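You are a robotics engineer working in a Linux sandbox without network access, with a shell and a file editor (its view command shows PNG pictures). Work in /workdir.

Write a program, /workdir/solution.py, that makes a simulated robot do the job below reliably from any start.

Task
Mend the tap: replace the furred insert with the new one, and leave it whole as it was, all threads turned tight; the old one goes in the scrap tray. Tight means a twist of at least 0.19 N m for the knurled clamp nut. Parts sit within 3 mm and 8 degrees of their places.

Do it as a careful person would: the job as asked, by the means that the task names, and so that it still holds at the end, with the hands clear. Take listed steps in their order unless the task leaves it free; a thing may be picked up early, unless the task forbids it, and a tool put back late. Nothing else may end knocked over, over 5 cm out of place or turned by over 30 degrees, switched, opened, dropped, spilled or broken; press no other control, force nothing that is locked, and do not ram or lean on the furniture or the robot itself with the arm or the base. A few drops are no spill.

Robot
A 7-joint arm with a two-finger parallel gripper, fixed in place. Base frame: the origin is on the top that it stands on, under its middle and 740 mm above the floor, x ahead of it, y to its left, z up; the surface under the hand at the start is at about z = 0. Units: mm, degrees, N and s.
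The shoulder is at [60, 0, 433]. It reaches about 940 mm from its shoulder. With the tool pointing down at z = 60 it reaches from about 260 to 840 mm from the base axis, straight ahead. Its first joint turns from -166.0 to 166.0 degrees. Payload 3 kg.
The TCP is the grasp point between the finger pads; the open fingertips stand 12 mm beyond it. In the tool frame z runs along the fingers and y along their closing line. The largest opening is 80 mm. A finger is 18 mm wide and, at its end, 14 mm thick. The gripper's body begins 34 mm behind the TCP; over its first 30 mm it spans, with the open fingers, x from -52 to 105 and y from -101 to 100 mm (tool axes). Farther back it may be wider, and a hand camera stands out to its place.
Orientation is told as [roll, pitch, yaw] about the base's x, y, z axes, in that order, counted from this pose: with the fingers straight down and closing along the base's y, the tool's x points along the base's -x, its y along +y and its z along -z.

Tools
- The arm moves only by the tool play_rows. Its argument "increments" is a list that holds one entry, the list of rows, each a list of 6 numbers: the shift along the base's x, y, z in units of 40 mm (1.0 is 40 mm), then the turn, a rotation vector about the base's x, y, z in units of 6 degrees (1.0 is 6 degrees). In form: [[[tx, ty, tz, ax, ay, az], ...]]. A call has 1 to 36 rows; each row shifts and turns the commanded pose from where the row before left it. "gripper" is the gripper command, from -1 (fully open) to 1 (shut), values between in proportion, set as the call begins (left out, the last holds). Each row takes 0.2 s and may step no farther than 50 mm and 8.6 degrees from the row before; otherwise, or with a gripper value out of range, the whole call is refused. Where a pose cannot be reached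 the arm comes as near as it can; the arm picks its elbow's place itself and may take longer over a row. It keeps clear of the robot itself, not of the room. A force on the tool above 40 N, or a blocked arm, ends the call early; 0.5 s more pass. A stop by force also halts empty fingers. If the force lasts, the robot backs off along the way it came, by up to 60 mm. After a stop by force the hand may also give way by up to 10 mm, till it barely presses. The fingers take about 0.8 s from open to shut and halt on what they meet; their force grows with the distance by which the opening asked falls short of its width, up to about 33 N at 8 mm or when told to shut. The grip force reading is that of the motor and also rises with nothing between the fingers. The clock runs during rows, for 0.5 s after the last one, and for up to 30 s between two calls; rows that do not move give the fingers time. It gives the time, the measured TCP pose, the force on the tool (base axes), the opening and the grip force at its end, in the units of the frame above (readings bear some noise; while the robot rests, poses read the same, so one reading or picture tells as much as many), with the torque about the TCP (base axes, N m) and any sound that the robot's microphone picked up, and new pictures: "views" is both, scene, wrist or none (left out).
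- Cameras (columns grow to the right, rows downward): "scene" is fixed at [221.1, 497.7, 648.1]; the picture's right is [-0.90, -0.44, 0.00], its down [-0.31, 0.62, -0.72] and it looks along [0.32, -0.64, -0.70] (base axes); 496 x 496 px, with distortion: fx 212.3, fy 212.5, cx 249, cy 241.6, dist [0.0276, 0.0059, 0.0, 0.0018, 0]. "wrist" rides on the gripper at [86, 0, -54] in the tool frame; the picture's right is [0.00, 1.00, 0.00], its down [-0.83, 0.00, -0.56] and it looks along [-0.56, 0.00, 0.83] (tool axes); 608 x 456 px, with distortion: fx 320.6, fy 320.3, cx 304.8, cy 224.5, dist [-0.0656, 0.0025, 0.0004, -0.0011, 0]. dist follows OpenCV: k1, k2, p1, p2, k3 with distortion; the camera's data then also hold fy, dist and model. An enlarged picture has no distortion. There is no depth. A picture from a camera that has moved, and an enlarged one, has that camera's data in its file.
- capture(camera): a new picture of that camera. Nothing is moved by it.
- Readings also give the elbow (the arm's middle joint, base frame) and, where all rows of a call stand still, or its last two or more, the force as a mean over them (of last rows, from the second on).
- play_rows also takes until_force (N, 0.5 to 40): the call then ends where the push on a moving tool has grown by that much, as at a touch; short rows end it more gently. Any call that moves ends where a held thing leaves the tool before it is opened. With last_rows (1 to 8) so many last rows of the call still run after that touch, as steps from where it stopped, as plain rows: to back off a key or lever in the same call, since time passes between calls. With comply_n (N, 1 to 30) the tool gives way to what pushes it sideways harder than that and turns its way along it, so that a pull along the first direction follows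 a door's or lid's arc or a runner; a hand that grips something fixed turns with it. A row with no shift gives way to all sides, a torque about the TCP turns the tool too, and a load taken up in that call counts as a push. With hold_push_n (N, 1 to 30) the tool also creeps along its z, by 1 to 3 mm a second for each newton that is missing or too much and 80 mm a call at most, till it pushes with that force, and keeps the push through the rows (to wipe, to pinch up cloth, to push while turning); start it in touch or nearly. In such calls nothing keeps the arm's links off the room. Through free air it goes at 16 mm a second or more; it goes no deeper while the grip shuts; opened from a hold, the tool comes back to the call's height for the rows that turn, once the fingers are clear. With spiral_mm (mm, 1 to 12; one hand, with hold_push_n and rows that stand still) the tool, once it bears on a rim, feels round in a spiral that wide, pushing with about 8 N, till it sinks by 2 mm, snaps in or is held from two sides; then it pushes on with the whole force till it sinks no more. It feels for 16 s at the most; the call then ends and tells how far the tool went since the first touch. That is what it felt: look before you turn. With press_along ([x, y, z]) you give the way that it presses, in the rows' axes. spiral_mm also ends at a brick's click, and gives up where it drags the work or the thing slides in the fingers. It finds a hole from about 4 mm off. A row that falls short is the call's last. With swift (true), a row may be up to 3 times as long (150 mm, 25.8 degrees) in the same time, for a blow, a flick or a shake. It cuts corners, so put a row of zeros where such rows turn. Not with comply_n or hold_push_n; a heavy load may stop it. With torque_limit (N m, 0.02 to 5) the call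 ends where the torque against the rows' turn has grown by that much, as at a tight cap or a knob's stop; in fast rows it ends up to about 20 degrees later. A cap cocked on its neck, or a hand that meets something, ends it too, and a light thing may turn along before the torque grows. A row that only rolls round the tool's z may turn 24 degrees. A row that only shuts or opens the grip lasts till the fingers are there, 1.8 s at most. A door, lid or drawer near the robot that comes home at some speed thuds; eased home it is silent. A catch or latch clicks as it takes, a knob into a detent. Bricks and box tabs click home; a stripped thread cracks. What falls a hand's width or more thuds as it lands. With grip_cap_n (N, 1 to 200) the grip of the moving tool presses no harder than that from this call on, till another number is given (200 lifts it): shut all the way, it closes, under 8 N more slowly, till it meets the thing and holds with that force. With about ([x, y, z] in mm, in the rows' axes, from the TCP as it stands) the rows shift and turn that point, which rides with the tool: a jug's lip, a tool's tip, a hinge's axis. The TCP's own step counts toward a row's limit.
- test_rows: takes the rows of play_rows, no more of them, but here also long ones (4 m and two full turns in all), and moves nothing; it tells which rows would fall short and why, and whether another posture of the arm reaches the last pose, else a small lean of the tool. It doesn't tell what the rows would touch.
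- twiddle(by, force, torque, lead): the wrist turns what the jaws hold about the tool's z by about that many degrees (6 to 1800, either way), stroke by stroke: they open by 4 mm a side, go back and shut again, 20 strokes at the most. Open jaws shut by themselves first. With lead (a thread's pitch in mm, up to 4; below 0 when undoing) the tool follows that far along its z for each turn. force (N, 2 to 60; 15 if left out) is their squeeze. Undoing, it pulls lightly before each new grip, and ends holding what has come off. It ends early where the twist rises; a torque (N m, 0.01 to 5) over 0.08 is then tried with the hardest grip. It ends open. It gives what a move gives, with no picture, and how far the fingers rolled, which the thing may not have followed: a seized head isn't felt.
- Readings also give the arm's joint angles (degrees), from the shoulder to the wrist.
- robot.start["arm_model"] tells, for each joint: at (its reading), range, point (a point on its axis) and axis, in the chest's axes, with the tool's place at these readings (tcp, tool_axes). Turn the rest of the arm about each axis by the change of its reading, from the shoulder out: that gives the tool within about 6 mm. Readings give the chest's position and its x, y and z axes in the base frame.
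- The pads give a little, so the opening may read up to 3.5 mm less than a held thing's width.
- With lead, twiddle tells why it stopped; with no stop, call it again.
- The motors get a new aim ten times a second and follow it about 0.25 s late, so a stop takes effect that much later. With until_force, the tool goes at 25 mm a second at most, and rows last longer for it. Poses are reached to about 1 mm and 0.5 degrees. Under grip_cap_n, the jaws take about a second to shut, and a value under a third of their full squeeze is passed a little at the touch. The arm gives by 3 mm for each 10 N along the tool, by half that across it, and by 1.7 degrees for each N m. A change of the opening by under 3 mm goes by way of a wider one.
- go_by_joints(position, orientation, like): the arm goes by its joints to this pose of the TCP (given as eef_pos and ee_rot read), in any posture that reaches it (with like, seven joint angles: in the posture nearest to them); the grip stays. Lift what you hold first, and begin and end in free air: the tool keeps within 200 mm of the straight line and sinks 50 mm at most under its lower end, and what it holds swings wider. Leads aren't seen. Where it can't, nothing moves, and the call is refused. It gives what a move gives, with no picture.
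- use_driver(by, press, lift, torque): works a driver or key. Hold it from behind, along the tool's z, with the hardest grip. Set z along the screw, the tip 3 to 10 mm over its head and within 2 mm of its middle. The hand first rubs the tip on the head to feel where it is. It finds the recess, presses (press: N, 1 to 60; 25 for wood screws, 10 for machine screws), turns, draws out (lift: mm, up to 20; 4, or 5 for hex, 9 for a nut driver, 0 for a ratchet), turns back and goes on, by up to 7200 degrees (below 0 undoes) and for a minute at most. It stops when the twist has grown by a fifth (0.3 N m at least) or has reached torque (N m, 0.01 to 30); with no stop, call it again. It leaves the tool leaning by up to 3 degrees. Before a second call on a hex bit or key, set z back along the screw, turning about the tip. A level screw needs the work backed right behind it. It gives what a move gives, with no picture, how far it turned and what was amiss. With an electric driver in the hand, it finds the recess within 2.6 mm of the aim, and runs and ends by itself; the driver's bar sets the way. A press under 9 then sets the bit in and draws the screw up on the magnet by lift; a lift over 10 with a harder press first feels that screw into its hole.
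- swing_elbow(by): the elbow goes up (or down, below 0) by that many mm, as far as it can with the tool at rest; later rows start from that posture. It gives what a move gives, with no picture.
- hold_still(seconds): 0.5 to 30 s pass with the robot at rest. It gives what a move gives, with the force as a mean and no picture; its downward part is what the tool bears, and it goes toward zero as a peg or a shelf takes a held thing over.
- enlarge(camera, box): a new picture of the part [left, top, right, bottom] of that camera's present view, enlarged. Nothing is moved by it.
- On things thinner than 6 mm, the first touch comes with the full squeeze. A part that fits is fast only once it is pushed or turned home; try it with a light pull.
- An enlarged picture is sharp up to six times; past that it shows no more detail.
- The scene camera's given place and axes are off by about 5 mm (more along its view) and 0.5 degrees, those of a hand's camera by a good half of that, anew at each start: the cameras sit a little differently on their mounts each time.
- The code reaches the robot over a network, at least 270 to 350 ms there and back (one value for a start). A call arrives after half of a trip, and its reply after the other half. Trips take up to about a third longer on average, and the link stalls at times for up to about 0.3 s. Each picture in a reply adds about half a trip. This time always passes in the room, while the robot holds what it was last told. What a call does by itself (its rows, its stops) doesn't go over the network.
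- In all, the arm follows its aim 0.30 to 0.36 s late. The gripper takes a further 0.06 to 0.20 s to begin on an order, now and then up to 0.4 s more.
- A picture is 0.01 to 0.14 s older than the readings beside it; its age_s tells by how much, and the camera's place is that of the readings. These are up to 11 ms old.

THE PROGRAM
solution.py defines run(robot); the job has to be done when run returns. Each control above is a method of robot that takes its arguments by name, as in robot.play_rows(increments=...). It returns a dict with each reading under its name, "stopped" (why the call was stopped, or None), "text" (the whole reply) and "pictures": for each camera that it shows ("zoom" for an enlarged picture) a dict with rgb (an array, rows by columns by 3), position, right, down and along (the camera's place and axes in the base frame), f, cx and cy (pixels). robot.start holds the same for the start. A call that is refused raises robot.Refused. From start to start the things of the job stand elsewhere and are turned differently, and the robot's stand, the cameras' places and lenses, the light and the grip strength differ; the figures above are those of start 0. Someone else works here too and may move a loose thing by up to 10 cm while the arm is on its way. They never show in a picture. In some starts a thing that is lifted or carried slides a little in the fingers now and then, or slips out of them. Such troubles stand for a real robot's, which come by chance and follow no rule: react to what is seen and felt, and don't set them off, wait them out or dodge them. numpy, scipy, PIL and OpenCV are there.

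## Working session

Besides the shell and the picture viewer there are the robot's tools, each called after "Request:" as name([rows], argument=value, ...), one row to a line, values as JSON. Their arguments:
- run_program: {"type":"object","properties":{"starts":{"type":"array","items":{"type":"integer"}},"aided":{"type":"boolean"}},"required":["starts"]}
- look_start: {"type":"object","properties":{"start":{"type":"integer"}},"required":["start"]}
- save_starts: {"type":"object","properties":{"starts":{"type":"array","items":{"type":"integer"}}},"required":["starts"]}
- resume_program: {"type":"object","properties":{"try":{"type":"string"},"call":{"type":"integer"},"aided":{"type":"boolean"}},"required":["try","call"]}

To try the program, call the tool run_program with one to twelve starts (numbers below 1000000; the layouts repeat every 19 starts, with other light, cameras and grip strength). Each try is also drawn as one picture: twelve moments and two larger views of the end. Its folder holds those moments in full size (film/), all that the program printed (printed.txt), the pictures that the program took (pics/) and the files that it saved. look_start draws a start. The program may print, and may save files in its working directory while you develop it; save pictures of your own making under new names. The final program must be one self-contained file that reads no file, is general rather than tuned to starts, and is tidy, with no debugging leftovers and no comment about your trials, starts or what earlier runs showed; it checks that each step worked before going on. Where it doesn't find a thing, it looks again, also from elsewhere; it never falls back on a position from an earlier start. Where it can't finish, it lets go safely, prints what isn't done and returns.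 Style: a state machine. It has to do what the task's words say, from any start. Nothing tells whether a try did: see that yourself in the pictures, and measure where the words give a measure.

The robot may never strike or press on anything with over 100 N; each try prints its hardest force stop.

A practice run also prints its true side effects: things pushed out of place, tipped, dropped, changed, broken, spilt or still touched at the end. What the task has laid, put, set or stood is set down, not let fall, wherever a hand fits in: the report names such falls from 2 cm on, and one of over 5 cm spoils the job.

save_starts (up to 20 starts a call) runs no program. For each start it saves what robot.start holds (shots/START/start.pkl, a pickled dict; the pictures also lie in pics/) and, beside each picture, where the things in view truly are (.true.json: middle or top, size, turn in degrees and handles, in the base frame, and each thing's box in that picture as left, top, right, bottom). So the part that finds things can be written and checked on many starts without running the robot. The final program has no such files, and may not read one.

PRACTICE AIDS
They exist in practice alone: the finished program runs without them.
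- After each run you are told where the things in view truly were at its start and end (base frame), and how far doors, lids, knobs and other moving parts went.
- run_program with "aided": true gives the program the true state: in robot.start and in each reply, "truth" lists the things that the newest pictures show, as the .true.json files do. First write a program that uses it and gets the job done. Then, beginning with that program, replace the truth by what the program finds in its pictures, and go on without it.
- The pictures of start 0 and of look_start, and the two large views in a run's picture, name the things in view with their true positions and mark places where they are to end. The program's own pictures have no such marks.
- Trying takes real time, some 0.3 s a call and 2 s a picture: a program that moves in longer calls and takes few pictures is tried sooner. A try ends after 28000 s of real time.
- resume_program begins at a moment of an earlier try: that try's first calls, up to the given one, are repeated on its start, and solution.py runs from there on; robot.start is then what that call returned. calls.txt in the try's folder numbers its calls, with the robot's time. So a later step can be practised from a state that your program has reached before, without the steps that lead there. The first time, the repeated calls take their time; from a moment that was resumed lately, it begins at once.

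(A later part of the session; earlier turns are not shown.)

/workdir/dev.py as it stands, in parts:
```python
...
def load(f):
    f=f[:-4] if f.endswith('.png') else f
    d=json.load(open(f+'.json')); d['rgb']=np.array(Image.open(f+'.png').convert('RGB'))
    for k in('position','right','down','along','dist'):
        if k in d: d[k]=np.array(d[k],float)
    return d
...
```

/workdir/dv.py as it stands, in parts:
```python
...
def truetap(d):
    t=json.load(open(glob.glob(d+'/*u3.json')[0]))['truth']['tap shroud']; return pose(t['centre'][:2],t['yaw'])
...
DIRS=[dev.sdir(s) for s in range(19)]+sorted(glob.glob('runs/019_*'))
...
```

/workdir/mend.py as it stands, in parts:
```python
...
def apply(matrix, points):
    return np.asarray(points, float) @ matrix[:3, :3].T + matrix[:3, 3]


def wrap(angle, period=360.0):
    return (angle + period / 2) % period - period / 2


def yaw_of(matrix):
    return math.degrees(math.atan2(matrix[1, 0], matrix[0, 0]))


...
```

```bash
cd /workdir; cat dev.py mont.py; cat runs/019_start22/log.txt | cut -c1-230 | head -230
```

```text
import json,glob,numpy as np,cv2
from PIL import Image
def load(f):
    f=f[:-4] if f.endswith('.png') else f
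    d=json.load(open(f+'.json')); d['rgb']=np.array(Image.open(f+'.png').convert('RGB'))
    for k in('position','right','down','along','dist'):
        if k in d: d[k]=np.array(d[k],float)
    return d
def sdir(s): return glob.glob(f'runs/01[78]_start{s}')[0]
def proj(p,X):
    v=(X-p['position'])@np.array([p['right'],p['down'],p['along']]).T
    z=np.maximum(v[...,2],1e-3); x=v[...,0]/z;y=v[...,1]/z
    if 'dist' in p:
        k1,k2,p1,p2,k3=p['dist']; r=np.minimum(x*x+y*y,3); g=1+k1*r+k2*r*r
        x,y=x*g+2*p1*x*y+p2*(r+2*x*x),y*g+p1*(r+2*y*y)+2*p2*x*y
    return np.stack([p['cx']+p['f']*x,p['cy']+p.get('fy',p['f'])*y],-1)
def rect(p,c,half,res,z,yaw=0):
    g=np.arange(-half,half+res/2,res); X,Y=np.meshgrid(g,-g); a=np.radians(yaw)
    P=np.stack([c[0]+X*np.cos(a)-Y*np.sin(a),c[1]+X*np.sin(a)+Y*np.cos(a),np.full(X.shape,z)],-1)
    uv=proj(p,P).astype(np.float32)
    return cv2.remap(p['rgb'],uv[...,0],uv[...,1],cv2.INTER_LINEAR)
def grid(ims,cols,name='pics/m.png'):
    h=max(i.shape[0] for i in ims);w=max(i.shape[1] for i in ims)
    M=np.zeros((h*((len(ims)+cols-1)//cols),w*cols,3),np.uint8)
    for k,i in enumerate(ims):
        if i.ndim==2: i=np.dstack([i]*3)
        M[k//cols*h:k//cols*h+i.shape[0],k%cols*w:k%cols*w+i.shape[1]]=i
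    Image.fromarray(M).save(name)
import sys
from PIL import Image, ImageDraw
cols=int(sys.argv[1]); fs=sys.argv[2:]
W,H=608,456
M=Image.new('RGB',(W*cols,H*((len(fs)+cols-1)//cols)))
for i,f in enumerate(fs):
    im=Image.open(f).convert('RGB'); im.thumbnail((W,H)); ImageDraw.Draw(im).text((4,4),f.split('/')[-1],fill=(255,0,0)); M.paste(im,((i%cols)*W,(i//cols)*H))
M.save('pics/m.png')
1 go t 3.1 p [70.7, 389.3, 450.0] r [0.1, 0.0, 88.5] F [0.1, -0.2, 0.3] M [-0.02, 0.0, -0.02] w 80.2 j7 -0.3  []
2 go t 5.3 p [70.6, 389.2, 449.6] r [0.1, -0.1, -1.5] F [0.0, -0.7, -0.2] M [-0.01, -0.03, 0.0] w 80.2 j7 83.2  []
4 go t 8.4 p [71.8, 389.4, 449.6] r [0.1, 0.0, 88.5] F [-0.1, 0.5, -0.2] M [-0.03, 0.01, 0.0] w 80.2 j7 -0.3  []
6 go t 11.2 p [70.5, 389.0, 450.3] r [0.2, 0.0, 178.6] F [0.1, 0.0, 0.1] M [0.02, 0.0, -0.03] w 80.2 j7 -83.1  []
8 go t 14.2 p [70.1, 390.0, 449.7] r [0.1, 0.1, -91.4] F [-1.3, -1.0, 0.0] M [0.01, 0.01, 0.03] w 80.2 j7 -164.2  []
10 go t 17.4 p [354.8, 322.2, 427.3] r [-0.2, 0.0, -132.3] F [-0.8, 0.0, -0.2] M [0.0, -0.04, 0.0] w 80.2 j7 -159.5  []
12 go t 20.3 p [355.9, 323.2, 429.3] r [-0.1, 0.0, 137.5] F [-0.5, 0.3, -0.2] M [-0.02, 0.02, 0.03] w 80.2 j7 -78.0  []
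14 go t 23.2 p [354.9, 324.4, 428.8] r [-0.2, 0.0, 47.5] F [-0.2, -0.1, -0.2] M [0.0, -0.01, 0.01] w 80.2 j7 7.4  []
16 go t 26.0 p [356.1, 323.8, 430.2] r [-0.1, -0.2, -42.2] F [-0.5, 1.3, 0.5] M [0.01, 0.02, -0.01] w 80.2 j7 92.9  []
18 go t 28.7 p [355.3, 322.1, 260.4] r [-0.1, -0.2, -42.0] F [0.1, 0.3, -0.4] M [0.02, -0.02, 0.03] w 80.2 j7 90.0  []
20 go t 31.8 p [355.8, 322.7, 259.9] r [0.0, 0.0, 47.7] F [-0.3, -1.1, 0.0] M [0.01, 0.0, -0.01] w 80.2 j7 -0.1  []
22 go t 34.6 p [354.8, 323.8, 259.8] r [0.2, -0.1, 137.7] F [-0.6, -0.5, -0.1] M [0.03, 0.04, 0.01] w 80.2 j7 -90.0  []
24 go t 37.4 p [354.4, 323.9, 258.4] r [0.1, -0.1, -132.1] F [0.0, 0.4, -0.5] M [-0.01, 0.04, 0.05] w 80.2 j7 -179.9  []
26 to lever t 39.9 p [353.8, 323.1, 242.8] r [0.1, -0.1, -135.1] F [0.6, 0.2, 1.2] M [0.02, 0.0, -0.02] w 80.2 j7 -177.2  []
29 down t 43.7 p [354.7, 323.4, 178.1] r [0.1, -0.1, -135.0] F [-0.1, -0.3, 0.6] M [0.0, 0.01, -0.04] w 64.7 j7 -179.8  []
30   fix t 44.9 p [355.6, 324.5, 179.1] r [0.1, -0.1, -135.0] F [-1.2, 0.0, 0.4] M [0.01, 0.0, -0.02] w 64.7 j7 -179.7  []
31   fix t 46.2 p [354.8, 323.4, 179.9] r [0.1, -0.1, -135.0] F [0.4, 0.2, 0.7] M [-0.01, -0.02, -0.02] w 64.7 j7 -179.7  []
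32   fix t 47.4 p [354.6, 324.0, 178.1] r [0.1, -0.1, -135.0] F [1.0, 0.4, -0.9] M [0.0, -0.02, 0.0] w 64.7 j7 -179.7  []
34 grip t 49.9 p [354.6, 323.8, 178.0] r [0.1, -0.1, -135.0] F [0.0, 0.0, -0.3] M [-0.02, 0.0, 0.01] w 37.6 j7 -179.7  ['mean force: [0.15, -0.08, 0.11]']
37 lift t 53.9 p [355.3, 323.7, 223.1] r [0.1, -0.2, -135.1] F [-0.2, 0.9, -1.0] M [-0.02, 0.0, 0.0] w 37.5 j7 -177.9  []
     T lever_lifted tap lever [382. 350. 221.] rel [26.7 26.3 -2.1] yaw 45.0 tilt 3 [205.0, 236.0]
40 up t 56.9 p [355.3, 323.9, 223.2] r [0.1, -0.1, -135.0] F [-0.2, 0.8, -1.7] M [0.01, 0.02, -0.03] w 37.5 j7 -177.9  ['mean force: [0.29, 0.13, -1.35]']
41 carry t 60.1 p [492.4, 189.7, 28.7] r [-0.2, -6.9, -134.9] F [0.5, -1.3, -1.6] M [-0.02, 0.01, -0.01] w 37.5 j7 -192.0  []
     T lever_over tap lever [518. 216.  22.] rel [25.6 26.3 -6.7] yaw 45.0 tilt 9 [0.0, 43.0]
44 set t 64.4 p [489.3, 189.8, 16.0] r [-0.1, -6.6, -135.0] F [0.1, -0.5, 1.2] M [0.02, -0.02, 0.03] w 37.5 j7 -191.4 STOP ["stopped in row 9: the force on the tool changed by as much as was asked; the commanded pose now lies on t
45 grip t 65.9 p [489.4, 188.9, 15.9] r [-0.1, -7.0, -135.0] F [-0.4, 0.0, -0.2] M [-0.01, 0.0, 0.0] w 61.7 j7 -191.3  ['mean force: [-0.06, -0.26, 0.03]']
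46 off t 67.7 p [490.4, 187.6, 79.4] r [0.2, -0.2, -135.0] F [-0.5, 0.6, -0.1] M [-0.01, 0.01, -0.02] w 61.7 j7 -190.1  []
49 go t 77.7 p [358.3, 321.7, 241.0] r [0.0, -0.7, -34.3] F [0.0, -0.5, 0.0] M [-0.02, -0.02, -0.02] w 61.7 j7 83.7  []
50 go t 79.0 p [354.9, 326.3, 240.8] r [0.0, -0.7, -42.4] F [-0.5, -0.4, 0.8] M [0.0, 0.04, 0.0] w 61.7 j7 92.6  []
53 go t 82.7 p [353.0, 326.7, 240.4] r [0.2, -0.4, 48.0] F [-1.1, 0.5, -0.2] M [0.02, 0.01, 0.0] w 61.7 j7 1.0  []
56 go t 86.3 p [354.2, 325.1, 239.7] r [0.1, -0.5, 137.8] F [-0.1, -1.0, 0.0] M [0.04, 0.0, -0.02] w 61.7 j7 -89.3  []
59 go t 90.1 p [354.0, 325.2, 239.3] r [0.0, -0.4, -132.1] F [0.1, 0.7, 0.2] M [0.01, 0.0, 0.0] w 61.7 j7 -178.1  []
62 to ring t 95.0 p [353.7, 326.0, 234.2] r [0.0, -0.5, 44.8] F [-0.4, 0.0, 0.0] M [0.01, 0.04, 0.03] w 79.5 j7 5.1  []
65 down t 98.7 p [353.1, 326.7, 168.1] r [0.0, -0.5, 44.9] F [-0.5, 1.4, 0.2] M [0.0, 0.01, 0.01] w 59.6 j7 11.0  []
66   fix t 99.9 p [355.4, 323.2, 169.7] r [0.0, -0.4, 44.9] F [0.2, -0.5, 0.0] M [-0.04, -0.04, 0.03] w 59.6 j7 10.2  []
67   fix t 101.2 p [355.7, 323.5, 168.8] r [0.0, -0.5, 44.9] F [-0.2, 0.0, 0.0] M [-0.01, 0.03, 0.0] w 59.6 j7 10.3  []
68   fix t 102.4 p [354.4, 324.3, 168.8] r [0.0, -0.4, 44.9] F [0.7, 1.3, 0.1] M [0.0, -0.01, -0.02] w 59.6 j7 10.6  []
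70 grip t 105.5 p [354.5, 324.3, 168.7] r [0.0, -0.4, 44.9] F [-0.1, 0.0, -0.1] M [0.0, 0.02, -0.01] w 32.1 j7 10.5  ['mean force: [-0.05, -0.07, -0.15]']
73 lift t 109.4 p [353.3, 324.7, 214.3] r [0.0, -0.4, 44.9] F [0.3, 0.0, 0.2] M [-0.02, 0.0, 0.0] w 32.1 j7 6.1  []
76 up t 112.2 p [353.4, 324.8, 214.3] r [0.0, -0.4, 44.9] F [-1.2, 0.4, -0.1] M [0.01, 0.0, -0.01] w 32.1 j7 6.1  ['mean force: [-0.09, -0.09, -0.35]']
77 carry t 115.5 p [382.0, 82.2, 28.9] r [0.0, -0.4, 44.9] F [0.0, -0.2, -0.8] M [0.02, 0.05, 0.02] w 32.1 j7 -32.9  []
80 set t 119.8 p [383.1, 82.9, 12.8] r [0.0, -0.5, 44.9] F [0.9, 0.7, 0.0] M [0.01, -0.02, -0.01] w 32.1 j7 -32.7 STOP ["stopped in row 10: the force on the tool changed by as much as was asked; the commanded pose now lies on the 
81 grip t 121.4 p [383.2, 83.9, 12.8] r [0.0, -0.4, 44.9] F [-0.4, 1.3, -0.1] M [0.02, 0.0, 0.04] w 56.5 j7 -32.7  ['mean force: [-0.21, -0.29, 0.27]']
82 off t 123.3 p [383.8, 83.3, 75.8] r [-0.1, 0.1, 44.9] F [-0.3, 0.4, -0.3] M [0.01, 0.01, 0.02] w 56.5 j7 -32.4  []
85 to shroud t 128.1 p [354.8, 322.9, 216.3] r [-0.1, 0.1, 45.2] F [-0.9, -0.8, 0.1] M [-0.03, 0.03, -0.01] w 80.2 j7 5.1  []
88 down t 132.0 p [354.9, 324.6, 151.4] r [0.0, 0.1, 45.2] F [0.2, -0.2, -0.2] M [0.0, 0.01, 0.01] w 80.2 j7 11.3  []
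89   fix t 133.2 p [355.7, 323.4, 150.4] r [0.0, 0.1, 45.2] F [0.4, 0.2, -0.2] M [-0.02, 0.0, -0.03] w 80.2 j7 11.1  []
90   fix t 134.4 p [354.7, 324.4, 151.3] r [0.0, 0.1, 45.2] F [0.0, -0.2, -0.1] M [0.0, 0.01, -0.04] w 80.2 j7 11.3  []
92 grip t 137.4 p [354.8, 324.3, 151.4] r [0.0, 0.1, 45.2] F [0.3, 0.1, 0.3] M [0.02, 0.02, 0.0] w 55.1 j7 11.3  ['mean force: [0.14, 0.06, 0.09]']
95 lift t 141.5 p [353.7, 324.8, 196.2] r [-0.3, 0.3, 45.2] F [2.5, -2.9, -3.2] M [-0.12, -0.12, 0.0] w 55.1 j7 8.0  []
98 up t 145.1 p [355.4, 325.3, 258.9] r [0.0, 0.1, 45.2] F [-0.5, -0.4, -1.1] M [-0.01, 0.03, -0.04] w 55.1 j7 2.4  []
99 carry t 148.5 p [628.3, 246.2, 78.4] r [0.0, 0.1, 45.2] F [-0.5, 0.9, -1.2] M [-0.03, 0.01, -0.01] w 55.1 j7 -17.5  []
     T shroud_over tap shroud [629. 246.  47.] rel [  0.7  -0.2 -31.4] yaw 45.0 tilt 0 [14.0, 81.0]
102 set t 152.9 p [629.7, 248.0, 63.4] r [0.0, 0.1, 45.2] F [0.0, -1.5, -0.3] M [-0.01, 0.01, 0.01] w 55.1 j7 -17.3 STOP ["stopped in row 10: the force on the tool changed by as much as was asked; the commanded pose now lies on th
103 grip t 154.5 p [628.9, 246.9, 63.3] r [0.0, 0.1, 45.2] F [-0.6, 0.1, 0.2] M [0.0, -0.01, -0.01] w 79.1 j7 -17.4  ['mean force: [0.1, 0.04, 0.15]']
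104 off t 156.4 p [632.0, 250.2, 128.1] r [0.0, 0.0, 45.2] F [-0.1, -0.1, 0.4] M [-0.03, -0.01, 0.0] w 79.1 j7 -17.6  []
107 go t 161.5 p [355.7, 321.7, 215.0] r [0.0, 0.0, -22.5] F [-0.4, 0.2, 0.1] M [0.01, 0.0, -0.03] w 79.1 j7 71.0  []
110 go t 165.2 p [356.0, 322.7, 149.6] r [0.0, 0.1, -22.5] F [-0.1, 0.6, 0.4] M [-0.01, -0.01, -0.05] w 62.2 j7 73.8  []
111   fix t 166.4 p [353.6, 323.5, 150.8] r [0.0, 0.1, -22.5] F [0.3, -0.3, -1.1] M [-0.03, -0.01, -0.02] w 62.2 j7 74.1  []
112   fix t 167.6 p [355.1, 324.6, 151.6] r [0.0, 0.1, -22.5] F [-0.6, 0.1, 0.3] M [-0.04, 0.04, 0.01] w 62.2 j7 73.9  []
113   fix t 169.0 p [355.3, 323.1, 151.4] r [0.0, 0.1, -22.5] F [0.2, -0.1, 0.5] M [-0.02, -0.02, 0.02] w 62.2 j7 73.8  []
114 grip t 171.4 p [355.4, 323.5, 151.5] r [0.1, 0.1, -22.4] F [0.6, 0.4, 0.3] M [-0.02, 0.01, 0.03] w 47.4 j7 73.8  ['mean force: [-0.03, 0.24, 0.18]']
115 undo t 174.6 p [354.7, 323.8, 152.4] r [0.1, 0.1, -142.0] F [-2.3, 2.6, 0.6] M [-0.01, 0.0, -0.01] w 47.4 j7 -132.2  []
116 grip t 176.5 p [354.7, 323.8, 152.4] r [0.1, 0.1, -141.6] F [0.0, 0.3, 0.9] M [-0.02, 0.0, -0.03] w 62.6 j7 -132.5  ['mean force: [-0.06, 0.32, 0.13]']
117 back t 179.7 p [355.2, 323.6, 150.7] r [0.1, -0.2, -22.5] F [-0.3, -0.4, 0.2] M [-0.01, 0.0, 0.04] w 62.6 j7 73.7  []
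118 grip t 181.9 p [355.3, 323.8, 150.9] r [0.1, 0.0, -22.2] F [1.0, -0.3, 0.9] M [-0.01, 0.1, -0.01] w 47.4 j7 73.3  ['mean force: [-0.04, 0.42, -0.01]']
119 undo t 185.1 p [354.8, 323.6, 151.8] r [0.2, 0.0, -142.2] F [-2.9, -0.5, -2.2] M [0.08, 0.0, -0.06] w 47.4 j7 -132.2  []
120 grip t 186.5 p [355.7, 323.9, 152.8] r [0.2, 0.0, -142.5] F [0.3, 0.8, -0.2] M [0.0, -0.01, 0.02] w 62.3 j7 -132.2  ['mean force: [-0.57, -0.12, -0.73]']
121 back t 189.8 p [356.7, 323.2, 151.7] r [0.2, 0.2, -22.6] F [0.6, 0.1, 0.4] M [-0.01, 0.0, -0.03] w 62.3 j7 72.7  []
122   fix t 191.0 p [354.6, 323.8, 150.5] r [0.1, 0.2, -22.4] F [-0.8, 0.3, 0.6] M [-0.01, -0.02, 0.01] w 62.3 j7 72.8  []
123 grip t 193.2 p [354.5, 324.0, 150.6] r [0.1, 0.2, -22.4] F [0.5, 0.1, -0.2] M [0.03, 0.02, -0.02] w 47.3 j7 72.9  ['mean force: [-0.13, 0.12, 0.21]']
124 undo t 196.4 p [355.4, 324.2, 151.8] r [0.0, 0.3, -142.2] F [5.7, 1.4, -2.4] M [0.02, 0.01, -0.03] w 47.3 j7 -132.0  []
125 grip t 198.3 p [355.4, 324.2, 151.8] r [0.0, 0.3, -141.9] F [-0.3, -0.4, -0.2] M [-0.02, 0.0, 0.02] w 62.2 j7 -132.3  ['mean force: [0.29, -0.37, -0.48]']
126 back t 201.6 p [354.3, 325.2, 149.6] r [-0.2, 0.0, -22.5] F [0.7, 0.3, 0.2] M [0.01, 0.01, 0.03] w 62.2 j7 73.2  []
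127   fix t 202.8 p [355.0, 323.3, 150.6] r [-0.2, 0.0, -22.3] F [-0.2, 0.5, -0.7] M [-0.02, -0.02, -0.03] w 62.2 j7 72.9  []
128 grip t 205.2 p [355.3, 323.8, 150.8] r [-0.1, -0.1, -22.2] F [-0.2, 3.6, 1.0] M [-0.01, 0.06, -0.03] w 47.6 j7 72.8  ['mean force: [0.15, 2.38, -0.05]']
129 undo t 208.4 p [354.7, 323.6, 151.9] r [0.0, 0.0, -142.6] F [0.3, 1.3, -0.9] M [-0.06, -0.02, -0.03] w 47.6 j7 -132.5  []
130 grip t 209.9 p [354.8, 323.8, 152.9] r [0.0, 0.0, -142.5] F [0.1, 0.0, -0.7] M [-0.04, -0.01, 0.04] w 62.7 j7 -132.7  ['mean force: [0.1, -0.23, -0.63]']
131 back t 213.2 p [355.1, 323.2, 152.0] r [-0.3, 0.1, -22.6] F [0.8, 0.1, -0.3] M [0.0, 0.03, 0.01] w 62.7 j7 72.8  []
132   fix t 214.4 p [354.0, 323.9, 150.6] r [-0.3, 0.1, -22.3] F [0.0, 0.5, 0.2] M [0.01, 0.01, 0.02] w 62.7 j7 72.9  []
133   fix t 215.7 p [355.0, 324.1, 150.7] r [-0.3, 0.1, -22.4] F [0.3, 0.0, 1.0] M [0.0, 0.02, 0.02] w 62.7 j7 72.8  []
134 grip t 217.9 p [354.9, 323.9, 150.7] r [-0.3, 0.1, -22.4] F [0.4, 0.1, 0.1] M [0.01, 0.06, 0.01] w 47.4 j7 72.8  ['mean force: [-0.03, -0.3, 0.32]']
135 undo t 221.2 p [355.5, 324.4, 152.0] r [0.1, 0.0, -142.5] F [-0.5, -0.5, -1.6] M [0.01, 0.06, -0.03] w 47.4 j7 -132.5  []
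138 lift t 225.5 p [355.4, 323.1, 189.6] r [0.1, 0.0, -142.4] F [-0.3, -0.9, -2.7] M [-0.02, -0.02, -0.01] w 47.4 j7 -139.8  []
141 up t 229.1 p [355.3, 323.4, 253.7] r [0.1, 0.0, -142.4] F [-0.3, 0.4, -2.3] M [0.0, 0.01, -0.01] w 47.4 j7 -152.7  []
142 carry t 233.7 p [468.8, 39.0, 70.5] r [-0.1, -0.1, 126.0] F [-0.3, 0.0, -1.6] M [0.03, 0.02, -0.05] w 47.4 j7 -68.1  []
     T nut_over knurled clamp nut [468.  39.  41.] rel [ -0.8   0.  -29.5] yaw 74.0 tilt 0 [13.0, 69.0]
145 set t 238.1 p [468.7, 42.0, 57.4] r [-0.1, -0.1, 126.0] F [-0.1, 0.5, -1.4] M [-0.01, 0.02, 0.0] w 47.4 j7 -65.4 STOP ["stopped in row 10: the force on the tool changed by as much as was asked; the commanded pose now lies on t
146 grip t 239.6 p [468.8, 41.2, 57.6] r [-0.1, -0.1, 126.0] F [-0.5, -0.4, -0.3] M [0.0, -0.02, -0.02] w 71.4 j7 -65.6  ['mean force: [-0.2, 0.09, -0.21]']
147 off t 241.4 p [469.4, 41.9, 121.8] r [-0.1, -0.1, 126.0] F [0.4, -0.1, -0.1] M [-0.02, 0.0, 0.03] w 71.4 j7 -78.6  []
150 to cart t 247.0 p [351.9, 323.2, 220.5] r [-0.1, 0.0, 44.7] F [-0.2, 0.4, -0.3] M [-0.02, -0.04, 0.01] w 79.9 j7 -33.1  []
153 down t 250.8 p [356.2, 322.9, 156.6] r [-0.1, 0.0, 44.8] F [-0.1, 0.4, 0.0] M [0.01, 0.02, -0.03] w 51.9 j7 -41.8  []
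154   fix t 252.0 p [353.8, 323.5, 156.7] r [-0.1, -0.1, 44.7] F [0.6, 0.3, 1.4] M [-0.01, 0.02, 0.0] w 51.9 j7 -41.6  []
155   fix t 253.2 p [354.9, 323.7, 155.3] r [-0.1, 0.0, 44.8] F [-0.1, -1.4, 0.3] M [-0.03, 0.01, 0.01] w 51.9 j7 -41.8  []
156   fix t 254.5 p [354.9, 324.7, 156.5] r [-0.1, 0.0, 44.7] F [0.3, -0.2, -0.3] M [0.05, 0.01, 0.02] w 51.9 j7 -41.5  []
158 grip t 257.6 p [354.9, 324.7, 156.5] r [-0.1, 0.0, 44.8] F [-0.2, -0.8, 0.8] M [-0.01, 0.03, 0.0] w 23.9 j7 -41.5  ['mean force: [0.1, 0.21, 0.23]']
161 lift t 261.5 p [354.1, 324.8, 201.9] r [-0.1, 0.0, 44.7] F [0.4, -0.5, -0.5] M [0.01, 0.04, -0.01] w 23.9 j7 -35.4  []
164 up t 264.3 p [354.2, 324.9, 201.9] r [-0.1, 0.0, 44.7] F [0.6, 0.1, -0.1] M [0.01, 0.01, 0.0] w 23.9 j7 -35.4  ['mean force: [0.01, -0.01, -0.4]']
165 carry t 267.7 p [635.8, 155.1, 60.8] r [-0.1, -0.1, 44.8] F [-0.2, 0.2, 0.6] M [0.03, -0.04, 0.03] w 23.9 j7 -68.9  []
     T cart_over tap cartridge [635. 154.  50.] rel [ -0.8  -1.1 -10.8] yaw 45.0 tilt 0 [14.0, 86.0]
     T cart_over pressure ring [634. 154.  42.] rel [ -1.8  -1.1 -18.8] yaw 45.0 tilt 0 [38.0, 46.0]
168 set t 272.1 p [638.0, 154.8, 46.5] r [-0.1, -0.1, 44.7] F [0.7, 0.2, 0.2] M [0.02, 0.0, 0.0] w 23.9 j7 -69.1 STOP ["stopped in row 10: the force on the tool changed by as much as was asked; the commanded pose now lies on the r
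< truncated lines 139-161 >
...e: [0.06, -0.02, 0.02]']
212 lift t 338.4 p [653.8, 412.1, 62.3] r [0.0, -0.1, 62.0] F [1.0, 0.2, 0.4] M [0.02, -0.04, 0.03] w 33.7 j7 -51.6  []
215 up t 341.6 p [654.9, 411.5, 135.8] r [0.0, -0.1, 62.0] F [-0.6, 0.1, -1.5] M [0.0, 0.01, -0.03] w 33.7 j7 -52.1  []
216 carry t 344.9 p [354.7, 323.0, 126.5] r [-0.1, 0.0, 44.7] F [0.4, -0.2, -0.5] M [0.02, 0.0, -0.01] w 33.7 j7 -44.9  []
219   fix t 347.9 p [355.8, 324.0, 126.4] r [-0.1, 0.0, 44.7] F [0.6, -0.7, -0.1] M [-0.02, 0.04, -0.01] w 33.7 j7 -44.8  []
220   fix t 349.2 p [354.5, 324.0, 126.6] r [-0.1, 0.0, 44.7] F [0.0, 0.3, 0.1] M [0.04, -0.01, -0.03] w 33.7 j7 -44.8  []
221   fix t 350.5 p [355.8, 324.1, 126.4] r [-0.1, 0.0, 44.7] F [-0.4, -0.1, 0.1] M [0.02, 0.01, 0.0] w 33.7 j7 -44.9  []
222 insert t 352.0 p [356.6, 323.1, 123.5] r [-0.1, 0.0, 44.8] F [0.2, 0.6, 1.1] M [-0.02, -0.01, 0.03] w 33.7 j7 -45.5 STOP ["stopped in row 3: the force on the tool changed by as much as was asked; the commanded pose now lies on
223 spiral t 356.9 p [355.3, 323.6, 112.5] r [0.1, -0.1, 44.8] F [-0.5, -0.4, 0.4] M [0.04, 0.0, 0.0] w 33.7 j7 -47.1 STOP ['mean force: [-0.78, -0.14, 3.89]', 'the tool went since the first touch: [-1.2, 0.5, -10.9]', 'stopped in
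224 insert t 358.3 p [355.3, 323.6, 112.5] r [0.1, -0.1, 44.8] F [0.3, 0.8, 0.5] M [0.0, -0.02, -0.02] w 33.7 j7 -47.1 STOP ["stopped in row 2: the force on the tool changed by as much as was asked; the commanded pose now lies on 
227 grip t 361.7 p [355.4, 322.6, 112.5] r [0.1, -0.1, 44.8] F [0.3, 0.4, -0.8] M [-0.01, -0.03, 0.02] w 57.9 j7 -47.3  ['mean force: [0.32, 0.11, -0.12]']
228 go t 363.5 p [354.0, 322.5, 177.6] r [0.1, -0.1, 44.8] F [0.2, -0.8, 1.0] M [0.01, 0.0, -0.02] w 57.9 j7 -38.5  []
231 to cart t 369.0 p [637.9, 156.9, 114.0] r [0.1, -0.1, 44.8] F [0.8, 0.4, -0.1] M [0.01, -0.01, 0.01] w 79.9 j7 -65.8  []
234 down t 372.9 p [638.1, 153.7, 47.8] r [0.1, -0.1, 44.8] F [0.2, 0.4, 0.0] M [0.01, 0.0, 0.02] w 51.9 j7 -68.1  []
235   fix t 374.2 p [637.5, 153.9, 45.9] r [0.1, -0.1, 44.8] F [-0.2, -0.6, -0.6] M [-0.03, -0.01, -0.02] w 51.9 j7 -68.2  []
236   fix t 375.4 p [637.6, 153.8, 45.9] r [0.1, -0.1, 44.8] F [-0.1, -0.6, -0.2] M [-0.01, 0.01, -0.03] w 51.9 j7 -68.2  []
238 grip t 377.9 p [638.2, 153.6, 45.7] r [0.1, -0.1, 44.8] F [-1.0, 0.6, 0.4] M [0.02, -0.01, 0.02] w 23.9 j7 -68.2  ['mean force: [0.15, 0.03, 0.02]']
241 lift t 381.4 p [638.1, 154.9, 83.8] r [0.1, -0.1, 44.8] F [-0.6, -0.5, 0.1] M [-0.01, 0.0, 0.03] w 23.9 j7 -67.0  []
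244 up t 384.5 p [639.1, 154.2, 175.7] r [0.1, -0.1, 44.8] F [-0.1, 0.1, -0.5] M [0.03, -0.01, -0.02] w 23.9 j7 -63.3  []
245 carry t 388.0 p [354.6, 323.5, 166.7] r [0.1, -0.1, 44.8] F [-0.3, 1.2, -1.0] M [0.02, 0.0, -0.02] w 23.9 j7 -37.9  []
248   fix t 391.0 p [354.6, 323.6, 166.7] r [0.1, -0.1, 44.8] F [0.5, -0.4, 0.1] M [0.01, 0.01, 0.02] w 23.9 j7 -37.9  []
249   fix t 392.3 p [355.3, 324.6, 166.4] r [0.1, -0.1, 44.8] F [0.3, 0.5, -0.5] M [-0.03, 0.03, 0.02] w 23.9 j7 -37.8  []
250   fix t 393.5 p [355.3, 324.7, 166.4] r [0.1, -0.1, 44.8] F [0.6, -0.1, -0.7] M [0.0, 0.02, 0.01] w 23.9 j7 -37.8  []
251 insert t 395.6 p [356.0, 324.9, 155.8] r [0.1, -0.1, 44.8] F [-0.2, -0.3, 0.3] M [-0.02, 0.0, -0.02] w 23.9 j7 -39.5 STOP ["stopped in row 5: the force on the tool changed by as much as was asked; the commanded pose now lies o
254 grip t 398.8 p [356.0, 324.8, 155.7] r [0.1, -0.1, 44.8] F [0.3, 0.4, 1.0] M [0.01, -0.01, 0.02] w 47.9 j7 -39.5  ['mean force: [-0.2, 0.08, 0.03]']
255 go t 400.6 p [355.4, 324.5, 220.7] r [0.1, -0.1, 44.8] F [0.5, -0.5, 0.1] M [0.01, -0.03, 0.02] w 47.9 j7 -29.8  []
258 to nut t 406.3 p [471.0, 38.3, 119.6] r [-0.1, 0.2, 126.2] F [0.1, -0.5, 0.7] M [-0.01, 0.01, 0.0] w 79.9 j7 -80.5  []
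261 down t 410.5 p [467.2, 40.4, 56.2] r [-0.1, 0.2, 126.2] F [0.5, 0.7, -0.7] M [0.01, -0.03, 0.0] w 76.0 j7 -66.0  []
262   fix t 411.8 p [468.4, 42.3, 56.3] r [-0.1, 0.2, 126.2] F [0.1, -0.2, -0.1] M [0.0, -0.03, 0.0] w 76.0 j7 -65.9  []
264 grip t 414.9 p [468.3, 42.5, 57.0] r [-0.1, 0.2, 126.2] F [1.5, -0.2, 0.0] M [-0.01, -0.06, 0.05] w 47.2 j7 -66.0  ['mean force: [0.1, -0.1, 0.35]']
267 lift t 418.4 p [468.8, 42.5, 96.0] r [-0.1, 0.2, 126.2] F [-1.0, -0.8, -2.3] M [-0.01, 0.0, 0.01] w 47.2 j7 -74.2  []
270 up t 422.3 p [469.4, 43.3, 253.2] r [0.0, 0.2, 126.2] F [0.0, -1.7, -2.0] M [0.03, 0.01, 0.02] w 47.2 j7 -133.4  []
271 carry t 426.6 p [354.8, 324.6, 243.0] r [0.1, 0.1, -142.2] F [0.8, 0.6, -1.0] M [0.01, 0.01, 0.01] w 47.2 j7 -159.5  []
274   fix t 429.5 p [354.8, 324.6, 243.0] r [0.1, 0.1, -142.2] F [-0.3, -0.1, -1.7] M [0.0, 0.0, 0.0] w 47.2 j7 -159.5  []
275   fix t 430.7 p [354.9, 323.2, 242.6] r [0.1, 0.1, -142.2] F [-1.0, 0.4, -2.0] M [0.0, -0.03, 0.01] w 47.2 j7 -159.7  []
276   fix t 432.0 p [354.8, 323.2, 242.6] r [0.1, 0.1, -142.2] F [-0.4, -0.7, -1.7] M [-0.04, -0.04, -0.01] w 47.2 j7 -159.7  []
277 insert t 439.4 p [355.1, 323.9, 150.9] r [0.1, 0.1, -142.2] F [-1.2, -1.2, -2.2] M [-0.03, -0.08, -0.01] w 47.2 j7 -135.7 STOP ["stopped in row 32: the force on the tool changed by as much as was asked; the commanded pose now 
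280 tighten t 444.6 p [355.0, 323.9, 149.7] r [0.0, 0.2, -22.6] F [-4.6, -0.7, -0.3] M [-0.01, 0.0, 0.06] w 47.2 j7 68.4  []
281 grip t 446.4 p [355.0, 323.9, 149.7] r [0.1, 0.2, -22.9] F [-0.2, -0.9, -0.8] M [0.0, 0.01, -0.03] w 62.3 j7 68.7  ['mean force: [-0.24, 0.02, -0.7]']
282 back t 449.7 p [356.3, 323.8, 150.6] r [0.1, -0.1, -142.2] F [0.0, 0.0, 0.6] M [-0.02, -0.05, -0.04] w 62.3 j7 -135.2  []
283   fix t 450.9 p [354.5, 323.9, 152.5] r [0.1, -0.1, -142.4] F [-0.1, -0.6, -1.0] M [0.01, 0.03, 0.0] w 62.3 j7 -135.1  []
284   fix t 452.2 p [355.6, 324.7, 151.2] r [0.1, -0.1, -142.5] F [0.1, -0.4, 0.8] M [0.0, 0.0, 0.0] w 62.3 j7 -135.0  []
285   fix t 453.4 p [354.7, 323.7, 151.2] r [0.1, -0.1, -142.5] F [0.1, 0.1, -0.8] M [0.01, -0.01, 0.02] w 62.3 j7 -134.9  []
286 grip t 455.6 p [354.7, 323.7, 151.1] r [0.1, -0.1, -142.4] F [-0.4, -0.4, 0.2] M [0.02, 0.0, 0.01] w 47.7 j7 -135.0  ['mean force: [0.02, 0.01, -0.16]']
287 tighten t 458.9 p [355.4, 323.8, 150.3] r [0.0, 0.0, -22.6] F [4.2, 1.0, -0.1] M [-0.03, 0.01, 0.02] w 47.7 j7 69.7  []
288 grip t 460.3 p [354.3, 323.4, 151.3] r [0.0, 0.0, -22.3] F [0.2, 0.1, -0.1] M [0.01, -0.01, 0.01] w 61.7 j7 69.6  ['mean force: [0.98, 0.18, -1.19]']
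289 back t 463.6 p [354.8, 323.8, 151.0] r [0.2, 0.0, -142.0] F [-0.2, 0.6, -1.0] M [0.0, -0.01, 0.0] w 61.7 j7 -135.4  []
290 grip t 465.9 p [354.7, 323.7, 150.9] r [0.2, -0.1, -142.3] F [-0.3, -0.1, 0.2] M [0.01, 0.02, -0.06] w 47.4 j7 -135.2  ['mean force: [-0.03, -0.25, 0.2]']
291 tighten t 469.1 p [355.1, 323.9, 149.8] r [0.0, -0.1, -22.5] F [3.2, -0.4, -0.1] M [-0.03, -0.07, 0.0] w 47.0 j7 69.5  []
292 grip t 471.2 p [354.4, 323.8, 149.7] r [0.0, 0.0, -22.2] F [0.3, 0.2, -0.3] M [0.0, -0.03, 0.0] w 62.6 j7 69.3  ['mean force: [1.39, -0.06, -0.38]']
293 back t 474.6 p [353.9, 324.2, 151.8] r [0.2, 0.2, -142.1] F [-0.3, -0.5, 0.7] M [-0.04, -0.01, 0.02] w 62.6 j7 -134.3  []
294   fix t 475.8 p [356.9, 323.6, 151.8] r [0.1, 0.1, -142.3] F [0.0, -0.6, -0.1] M [0.0, -0.01, 0.02] w 62.6 j7 -134.6  []
295   fix t 477.2 p [354.5, 324.3, 150.7] r [0.1, 0.2, -142.3] F [0.3, -0.3, -0.3] M [0.01, -0.04, -0.01] w 62.6 j7 -134.1  []
296 grip t 479.5 p [355.0, 323.8, 150.8] r [0.2, 0.1, -142.4] F [3.1, -3.3, 0.4] M [0.02, 0.01, 0.0] w 47.2 j7 -134.0  ['mean force: [2.17, -2.07, 0.17]']
297 tighten t 482.9 p [354.9, 323.9, 149.8] r [0.1, 0.2, -22.4] F [2.9, -1.8, 0.1] M [0.04, 0.04, -0.02] w 47.2 j7 69.7  []
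298 grip t 484.7 p [354.9, 323.8, 149.8] r [0.1, 0.2, -22.3] F [0.2, 0.6, -1.1] M [0.01, 0.0, 0.01] w 62.3 j7 69.8  ['mean force: [0.34, -0.14, -0.02]']
299 back t 487.9 p [353.9, 324.0, 149.9] r [0.2, 0.3, -142.1] F [-0.1, -0.3, -0.3] M [-0.01, 0.0, 0.01] w 62.3 j7 -133.3  []
300   fix t 489.2 p [354.6, 323.9, 151.5] r [0.2, 0.3, -142.3] F [-0.3, -0.2, -0.2] M [-0.03, -0.02, -0.02] w 62.3 j7 -133.6  []
301 grip t 491.3 p [354.7, 323.7, 151.5] r [0.2, 0.3, -142.3] F [-0.9, -0.6, -0.3] M [-0.01, -0.05, 0.0] w 47.6 j7 -133.6  ['mean force: [0.02, -0.08, 0.32]']
302 tighten t 494.8 p [354.8, 324.0, 151.1] r [0.2, 0.2, 103.4] F [-0.8, -0.2, 0.2] M [-0.03, -0.01, -0.29] w 47.6 j7 -35.0 STOP ['stopped in row 13: the torque grew by the amount asked; the commanded pose is now the measured one'
303 grip t 496.3 p [354.8, 324.0, 151.0] r [0.2, 0.2, 104.5] F [-0.5, -0.4, 0.1] M [0.03, 0.0, 0.03] w 71.2 j7 -35.8  ['mean force: [0.07, 0.16, -0.14]']
304 go t 498.1 p [354.6, 324.6, 214.9] r [0.2, 0.2, 104.4] F [0.5, -0.2, 0.4] M [-0.02, 0.02, 0.0] w 71.2 j7 -48.2  []
307 to shroud t 503.2 p [630.3, 247.5, 127.3] r [0.3, 0.1, 46.1] F [0.5, 0.1, -0.9] M [-0.02, -0.05, -0.01] w 79.7 j7 -12.4  []
310 down t 507.5 p [629.2, 246.6, 63.8] r [0.2, 0.0, 46.1] F [-0.4, -0.1, 0.1] M [0.03, -0.02, -0.02] w 79.7 j7 -11.3  []
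312 grip t 510.6 p [629.1, 246.6, 63.6] r [0.2, 0.0, 46.1] F [0.0, 1.3, -0.4] M [0.02, -0.02, -0.01] w 55.0 j7 -11.2  ['mean force: [-0.08, 0.07, -0.02]']
315 lift t 514.2 p [628.3, 246.3, 102.1] r [0.2, 0.0, 46.1] F [-0.3, -1.2, -0.9] M [-0.01, -0.01, 0.0] w 55.0 j7 -11.9  []
318 up t 517.8 p [628.2, 246.5, 259.3] r [0.2, 0.0, 46.1] F [-0.2, 1.1, -0.4] M [0.0, -0.04, 0.03] w 55.0 j7 -15.9  []
319 carry t 521.0 p [354.7, 323.8, 249.7] r [0.2, 0.0, 46.1] F [1.2, -0.1, 0.0] M [-0.03, 0.02, 0.01] w 55.0 j7 1.9  []
322 insert t 530.4 p [355.4, 324.1, 152.1] r [0.2, -0.1, 46.1] F [0.3, 0.1, -0.1] M [-0.02, -0.05, 0.0] w 55.0 j7 17.2 STOP ["stopped in row 34: the force on the tool changed by as much as was asked; the commanded pose now lies on
325 grip t 533.5 p [355.4, 324.1, 152.1] r [0.2, 0.0, 46.1] F [-1.2, -1.1, -0.1] M [0.03, -0.02, 0.0] w 79.2 j7 17.1  ['mean force: [0.09, 0.13, 0.02]']
326 go t 535.4 p [354.6, 324.2, 217.0] r [0.2, -0.1, 46.2] F [-0.3, 0.0, -0.2] M [0.01, 0.0, -0.01] w 79.2 j7 6.7  []
329 to ring t 540.4 p [381.9, 81.6, 78.1] r [0.0, 0.1, 45.0] F [-0.4, 0.3, 0.0] M [-0.01, -0.03, 0.01] w 79.2 j7 -16.4  []
332 down t 544.6 p [383.4, 82.6, 13.8] r [0.0, 0.1, 45.0] F [0.3, -0.1, -0.5] M [0.0, -0.01, -0.01] w 60.1 j7 -16.3  []
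333   fix t 545.8 p [382.0, 83.2, 13.9] r [0.0, 0.1, 45.0] F [0.6, 0.8, 0.2] M [0.0, 0.01, 0.02] w 60.1 j7 -16.2  []
334   fix t 547.1 p [383.0, 83.4, 12.7] r [0.0, 0.1, 45.0] F [-0.2, 1.1, 0.6] M [-0.05, -0.01, 0.01] w 60.1 j7 -16.2  []
336 grip t 550.3 p [383.3, 82.5, 12.8] r [0.0, 0.1, 45.1] F [-0.2, -0.5, 0.0] M [-0.06, -0.02, 0.02] w 32.1 j7 -16.3  ['mean force: [0.11, 0.05, 0.15]']
339 lift t 553.8 p [383.6, 83.3, 51.6] r [0.1, 0.1, 45.0] F [-0.1, 0.6, 0.0] M [0.02, -0.01, -0.02] w 32.1 j7 -16.3  []
342 up t 557.3 p [385.4, 81.4, 207.0] r [0.1, 0.2, 44.9] F [0.4, 0.4, -0.2] M [-0.02, 0.03, 0.03] w 32.1 j7 -35.6  []
343 carry t 560.4 p [354.6, 324.8, 198.1] r [0.1, 0.2, 45.0] F [0.3, 0.6, -0.3] M [0.05, 0.01, 0.02] w 32.1 j7 12.9  []
346   fix t 563.2 p [354.4, 324.0, 199.1] r [0.1, 0.1, 45.0] F [-0.1, 0.6, -0.1] M [0.0, -0.03, 0.0] w 32.1 j7 12.6  []
347   fix t 564.4 p [354.4, 323.2, 198.9] r [0.2, 0.2, 45.0] F [-1.0, -0.4, -0.4] M [-0.01, 0.0, 0.0] w 32.1 j7 12.5  []
348   fix t 565.7 p [355.6, 324.4, 198.9] r [0.1, 0.2, 45.0] F [-0.6, -0.3, -0.2] M [0.0, -0.01, 0.01] w 32.1 j7 12.6  []
349 insert t 567.5 p [356.6, 323.3, 191.8] r [0.2, 0.2, 45.0] F [-0.1, 0.3, -0.2] M [0.03, -0.04, -0.05] w 32.1 j7 13.7 STOP ["stopped in row 5: the force on the tool changed by as much as was asked; the commanded pose now lies on
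350 spiral t 583.2 p [356.3, 325.2, 168.8] r [-0.1, 0.2, 44.9] F [-1.3, -0.8, 2.0] M [-0.03, 0.01, 0.01] w 32.1 j7 18.4 STOP ['mean force: [0.17, -0.55, 4.9]', 'the tool went since the first touch: [0.1, 0.9, 0.2]', 'stopped in ro
351 insert t 584.6 p [356.4, 325.1, 168.8] r [-0.1, 0.2, 44.9] F [-0.4, 0.0, 1.1] M [0.0, -0.02, 0.04] w 32.1 j7 18.4 STOP ["stopped in row 2: the force on the tool changed by as much as was asked; the commanded pose now lies on t
354 grip t 588.0 p [356.3, 325.2, 168.7] r [-0.1, 0.2, 44.9] F [-0.5, 0.3, -0.7] M [0.01, 0.04, 0.03] w 55.8 j7 18.4  ['mean force: [-0.25, -0.3, 0.15]']
355 go t 589.8 p [357.3, 325.4, 233.7] r [-0.1, 0.2, 45.0] F [-0.3, -0.4, 0.2] M [0.01, 0.03, 0.02] w 55.8 j7 6.6  []
358 to lever t 598.1 p [487.0, 188.4, 82.3] r [-0.2, 0.0, -134.8] F [0.5, 0.4, 0.4] M [-0.03, -0.01, 0.05] w 79.9 j7 -172.6  []
361 down t 602.3 p [488.5, 188.3, 17.4] r [-0.3, -6.9, -134.9] F [-0.1, -0.8, -0.5] M [-0.01, -0.03, 0.03] w 65.1 j7 -170.8  []
362   fix t 603.5 p [489.5, 189.5, 16.4] r [-0.3, -6.9, -134.9] F [0.4, 0.2, 0.8] M [0.0, 0.01, 0.0] w 65.1 j7 -170.8  []
364 grip t 606.7 p [489.4, 189.4, 16.3] r [-0.3, -6.9, -134.9] F [-0.1, -0.1, -0.8] M [-0.01, 0.0, 0.01] w 37.6 j7 -170.8  ['mean force: [-0.02, -0.17, -0.05]']
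367 lift t 610.0 p [490.1, 189.1, 56.6] r [-0.3, -7.0, -134.9] F [0.1, 0.5, -1.4] M [-0.01, 0.04, -0.01] w 37.6 j7 -173.0  []
     T lever_lifted tap lever [517. 215.  51.] rel [26.9 25.9 -5.6] yaw 45.0 tilt 7 [31.0, 70.0]
370 up t 613.5 p [488.3, 189.1, 210.1] r [-0.1, -0.3, -135.0] F [-0.4, -1.1, -1.0] M [-0.02, 0.03, -0.01] w 37.6 j7 -189.0  []
371 carry t 616.4 p [355.0, 324.9, 199.5] r [-0.2, -0.1, -135.0] F [0.0, 1.0, -2.0] M [-0.03, 0.02, -0.01] w 37.6 j7 -162.9  []
374   fix t 619.2 p [355.1, 323.7, 201.0] r [-0.2, -0.1, -135.0] F [0.9, 0.0, -1.1] M [0.0, 0.03, 0.0] w 37.6 j7 -163.4  []
375 insert t 621.2 p [355.4, 323.5, 194.6] r [-0.2, -0.1, -135.0] F [-0.9, 0.2, -0.6] M [-0.02, 0.02, -0.02] w 37.6 j7 -161.8 STOP ["stopped in row 5: the force on the tool changed by as much as was asked; the commanded pose now l
376 spiral t 635.3 p [355.7, 324.2, 178.0] r [-0.1, 0.0, -133.7] F [-0.9, -0.1, 1.5] M [-0.02, 0.07, -0.03] w 37.6 j7 -158.6 STOP ['mean force: [0.01, 0.34, 3.91]', 'the tool went since the first touch: [0.8, 1.3, 0.2]', 'stopped 
377 insert t 636.7 p [355.7, 324.2, 178.0] r [-0.1, 0.0, -133.7] F [0.0, 0.0, -0.1] M [0.01, -0.02, 0.01] w 37.6 j7 -158.5 STOP ["stopped in row 1: the force on the tool changed by as much as was asked; the commanded pose now lies
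380   fix t 639.5 p [355.6, 324.0, 178.5] r [-0.1, -0.1, -133.7] F [-0.3, 0.6, -1.3] M [-0.03, 0.02, 0.0] w 37.6 j7 -158.7  []
381   fix t 640.8 p [354.2, 323.8, 178.0] r [-0.1, 0.0, -133.7] F [0.6, 0.1, -0.8] M [-0.01, -0.02, 0.03] w 37.6 j7 -158.4  []
382   fix t 642.0 p [354.1, 323.8, 178.0] r [-0.1, 0.0, -133.7] F [-0.5, -0.3, -0.6] M [0.01, 0.02, 0.01] w 37.6 j7 -158.4  []
383 grip t 643.6 p [355.2, 323.8, 178.0] r [-0.1, 0.0, -133.7] F [-0.8, -0.2, 0.2] M [-0.01, 0.01, -0.01] w 61.5 j7 -158.5  ['mean force: [0.14, 0.04, -0.19]']
384 go t 645.5 p [353.6, 326.0, 243.7] r [-0.1, 0.0, -133.7] F [-0.2, -0.9, 0.0] M [0.0, 0.0, -0.01] w 61.5 j7 -175.3  []
387 go t 648.5 p [355.4, 325.0, 329.6] r [-0.1, 0.1, -133.7] F [0.5, -0.1, 0.5] M [0.01, 0.03, 0.0] w 61.5 j7 -190.2  []
```

View /workdir/start0/pics/000_scene.png

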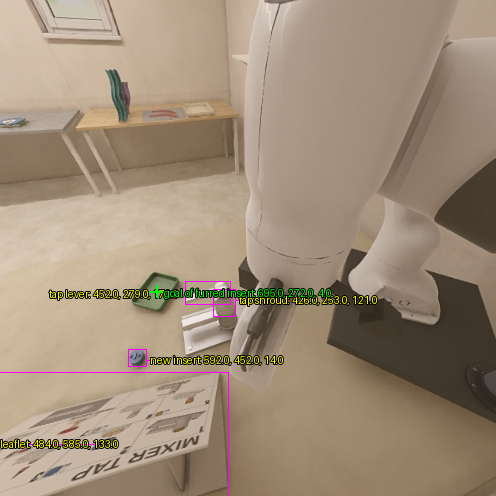

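```bash
cd /workdir; python3 mont.py 4 runs/019_start22/00[0-9]_*.png runs/019_start22/01[01]_*.png; python3 - <<'E'
from dv import *
for s in range(19):
    d=DIRS[s]; t={}
    for f in sorted(glob.glob(d+'/*.json')):
        j=json.load(open(f)); t.update(j.get('truth',{}) if isinstance(j,dict) else {})
    T=truetap(d); I=inv(T)
    o=f"{s:2d} tap {T[:2,3]} yaw {yaw_of(T):6.1f} base_in_tap {apply(I,[60,0,0])[:2].round()}"
    for n,v in t.items():
        if n in('scrap tray','new insert') or 'leaf' in n:
            c=v.get('centre',v.get('top')); o+=f" | {n[:5]} {apply(I,c)[:2].round()} y{wrap(v['yaw']-yaw_of(T)):.0f} r{np.hypot(c[0]-60,c[1]):.0f}"
    print(o)
print(t.keys()); print(t)
E
```

```text
 0 tap [426. 253.] yaw   45.0 base_in_tap [-438.   80.] | new i [258.  23.] y-104 r698 | scrap [ 204. -177.] y-125 r691 | leafl [276. 194.] y-8 r722
 1 tap [ 383. -494.] yaw  135.0 base_in_tap [ 578. -121.] | new i [ 115. -188.] y-117 r468 | scrap [ 275. -170.] y103 r307 | leafl [205. 269.] y-9 r539
 2 tap [570. -78.] yaw  180.0 base_in_tap [510. -78.] | new i [ 235. -155.] y69 r286 | scrap [310.  30.] y0 r227 | leafl [243. 230.] y-3 r408
 3 tap [355. 324.] yaw   45.0 base_in_tap [-438.  -21.] | new i [ 274. -147.] y17 r723 | scrap [310.  30.] y0 r749 | leafl [264. 261.] y18 r756
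 4 tap [ 419. -458.] yaw  135.0 base_in_tap [578. -70.] | new i [ 309. -186.] y101 r293 | scrap [ 144. -144.] y-53 r440
 5 tap [143. 536.] yaw   45.0 base_in_tap [-438. -320.] | new i [-6. 96.] y25 r600 | scrap [310.  30.] y0 r825 | leafl [285. 233.] y6 r910
 6 tap [ 454. -423.] yaw  135.0 base_in_tap [578. -21.] | new i [ 192. -159.] y-84 r410 | scrap [310.  30.] y0 r273 | leafl [257. 264.] y19 r429
 7 tap [423. 383.] yaw -135.0 base_in_tap [528.  14.] | new i [ -23. -136.] y13 r571 | scrap [310.  30.] y0 r218 | leafl [279. 323.] y-5 r396
 8 tap [278. 620.] yaw  -90.0 base_in_tap [ 620. -218.] | new i [186. -34.] y-136 r471 | scrap [310.  30.] y0 r397
 9 tap [284. 395.] yaw   45.0 base_in_tap [-438. -121.] | new i [ 255. -165.] y108 r694 | scrap [310.  30.] y0 r762 | leafl [141. 268.] y14 r697
10 tap [635. 171.] yaw -135.0 base_in_tap [ 528. -286.] | new i [  23. -151.] y87 r522 | scrap [310.  30.] y0 r383 | leafl [238. 276.] y14 r632
11 tap [143. 465.] yaw   45.0 base_in_tap [-387. -270.] | new i [185. -54.] y102 r611 | scrap [310.  30.] y0 r760 | leafl [153. 206.] y0 r720
12 tap [ 419. -458.] yaw  135.0 base_in_tap [578. -70.] | new i [163. -69.] y-56 r415 | scrap [310.  30.] y0 r286 | leafl [377. 272.] y14 r397
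13 tap [178. 620.] yaw  -90.0 base_in_tap [ 620. -118.] | new i [218. -75.] y-175 r404 | scrap [310.  30.] y0 r344 | leafl [267. 255.] y-2 r514
14 tap [480. 178.] yaw    0.0 base_in_tap [-420. -178.] | new i [ 107. -143.] y165 r528 | scrap [310.  30.] y0 r759
15 tap [570. -78.] yaw -180.0 base_in_tap [510. -78.] | new i [166. -99.] y-129 r345 | scrap [310.  30.] y0 r227
16 tap [  72. -620.] yaw   90.0 base_in_tap [620.  12.] | new i [165. -15.] y-68 r456 | scrap [310.  30.] y0 r311 | leafl [187. 257.] y5 r498
17 tap [ 454. -423.] yaw  135.0 base_in_tap [578. -21.] | new i [  13. -115.] y103 r572 | scrap [ 216. -111.] y13 r373 | leafl [252. 322.] y6 r472
18 tap [570. -78.] yaw  180.0 base_in_tap [510. -78.] | new i [ 259. -198.] y-152 r278 | scrap [310.  30.] y0 r227
dict_keys(['new insert', 'tap shroud', 'heat stop ring', 'tap lever', 'scrap tray'])
{'new insert': {'name': 'new insert', 'centre': [311.0, 120.0, 14.0], 'size': [35.0, 35.0, 28.0], 'yaw': 28.0, 'tilt': 0, 'foot_top_z': [0.0, 28.0]}, 'tap shroud': {'name': 'tap shroud', 'centre': [570.0, -78.0, 121.0], 'size': [56.0, 56.0, 66.0], 'yaw': 180.0, 'tilt': 0, 'foot_top_z': [88.0, 154.0]}, 'heat stop ring': {'name': 'heat stop ring', 'centre': [570.0, -78.0, 160.0], 'size': [33.0, 33.0, 8.0], 'yaw': -180.0, 'tilt': 2, 'foot_top_z': [156.0, 165.0]}, 'tap lever': {'name': 'tap lever', 'centre': [533.0, -78.0, 176.0], 'size': [111.0, 38.0, 26.0], 'yaw': 180.0, 'tilt': 3, 'foot_top_z': [160.0, 191.0]}, 'scrap tray': {'name': 'scrap tray', 'centre': [260.0, -108.0, 13.0], 'size': [130.0, 110.0, 25.0], 'yaw': 180.0, 'tilt': 0, 'foot_top_z': [0.0, 25.0]}}
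```

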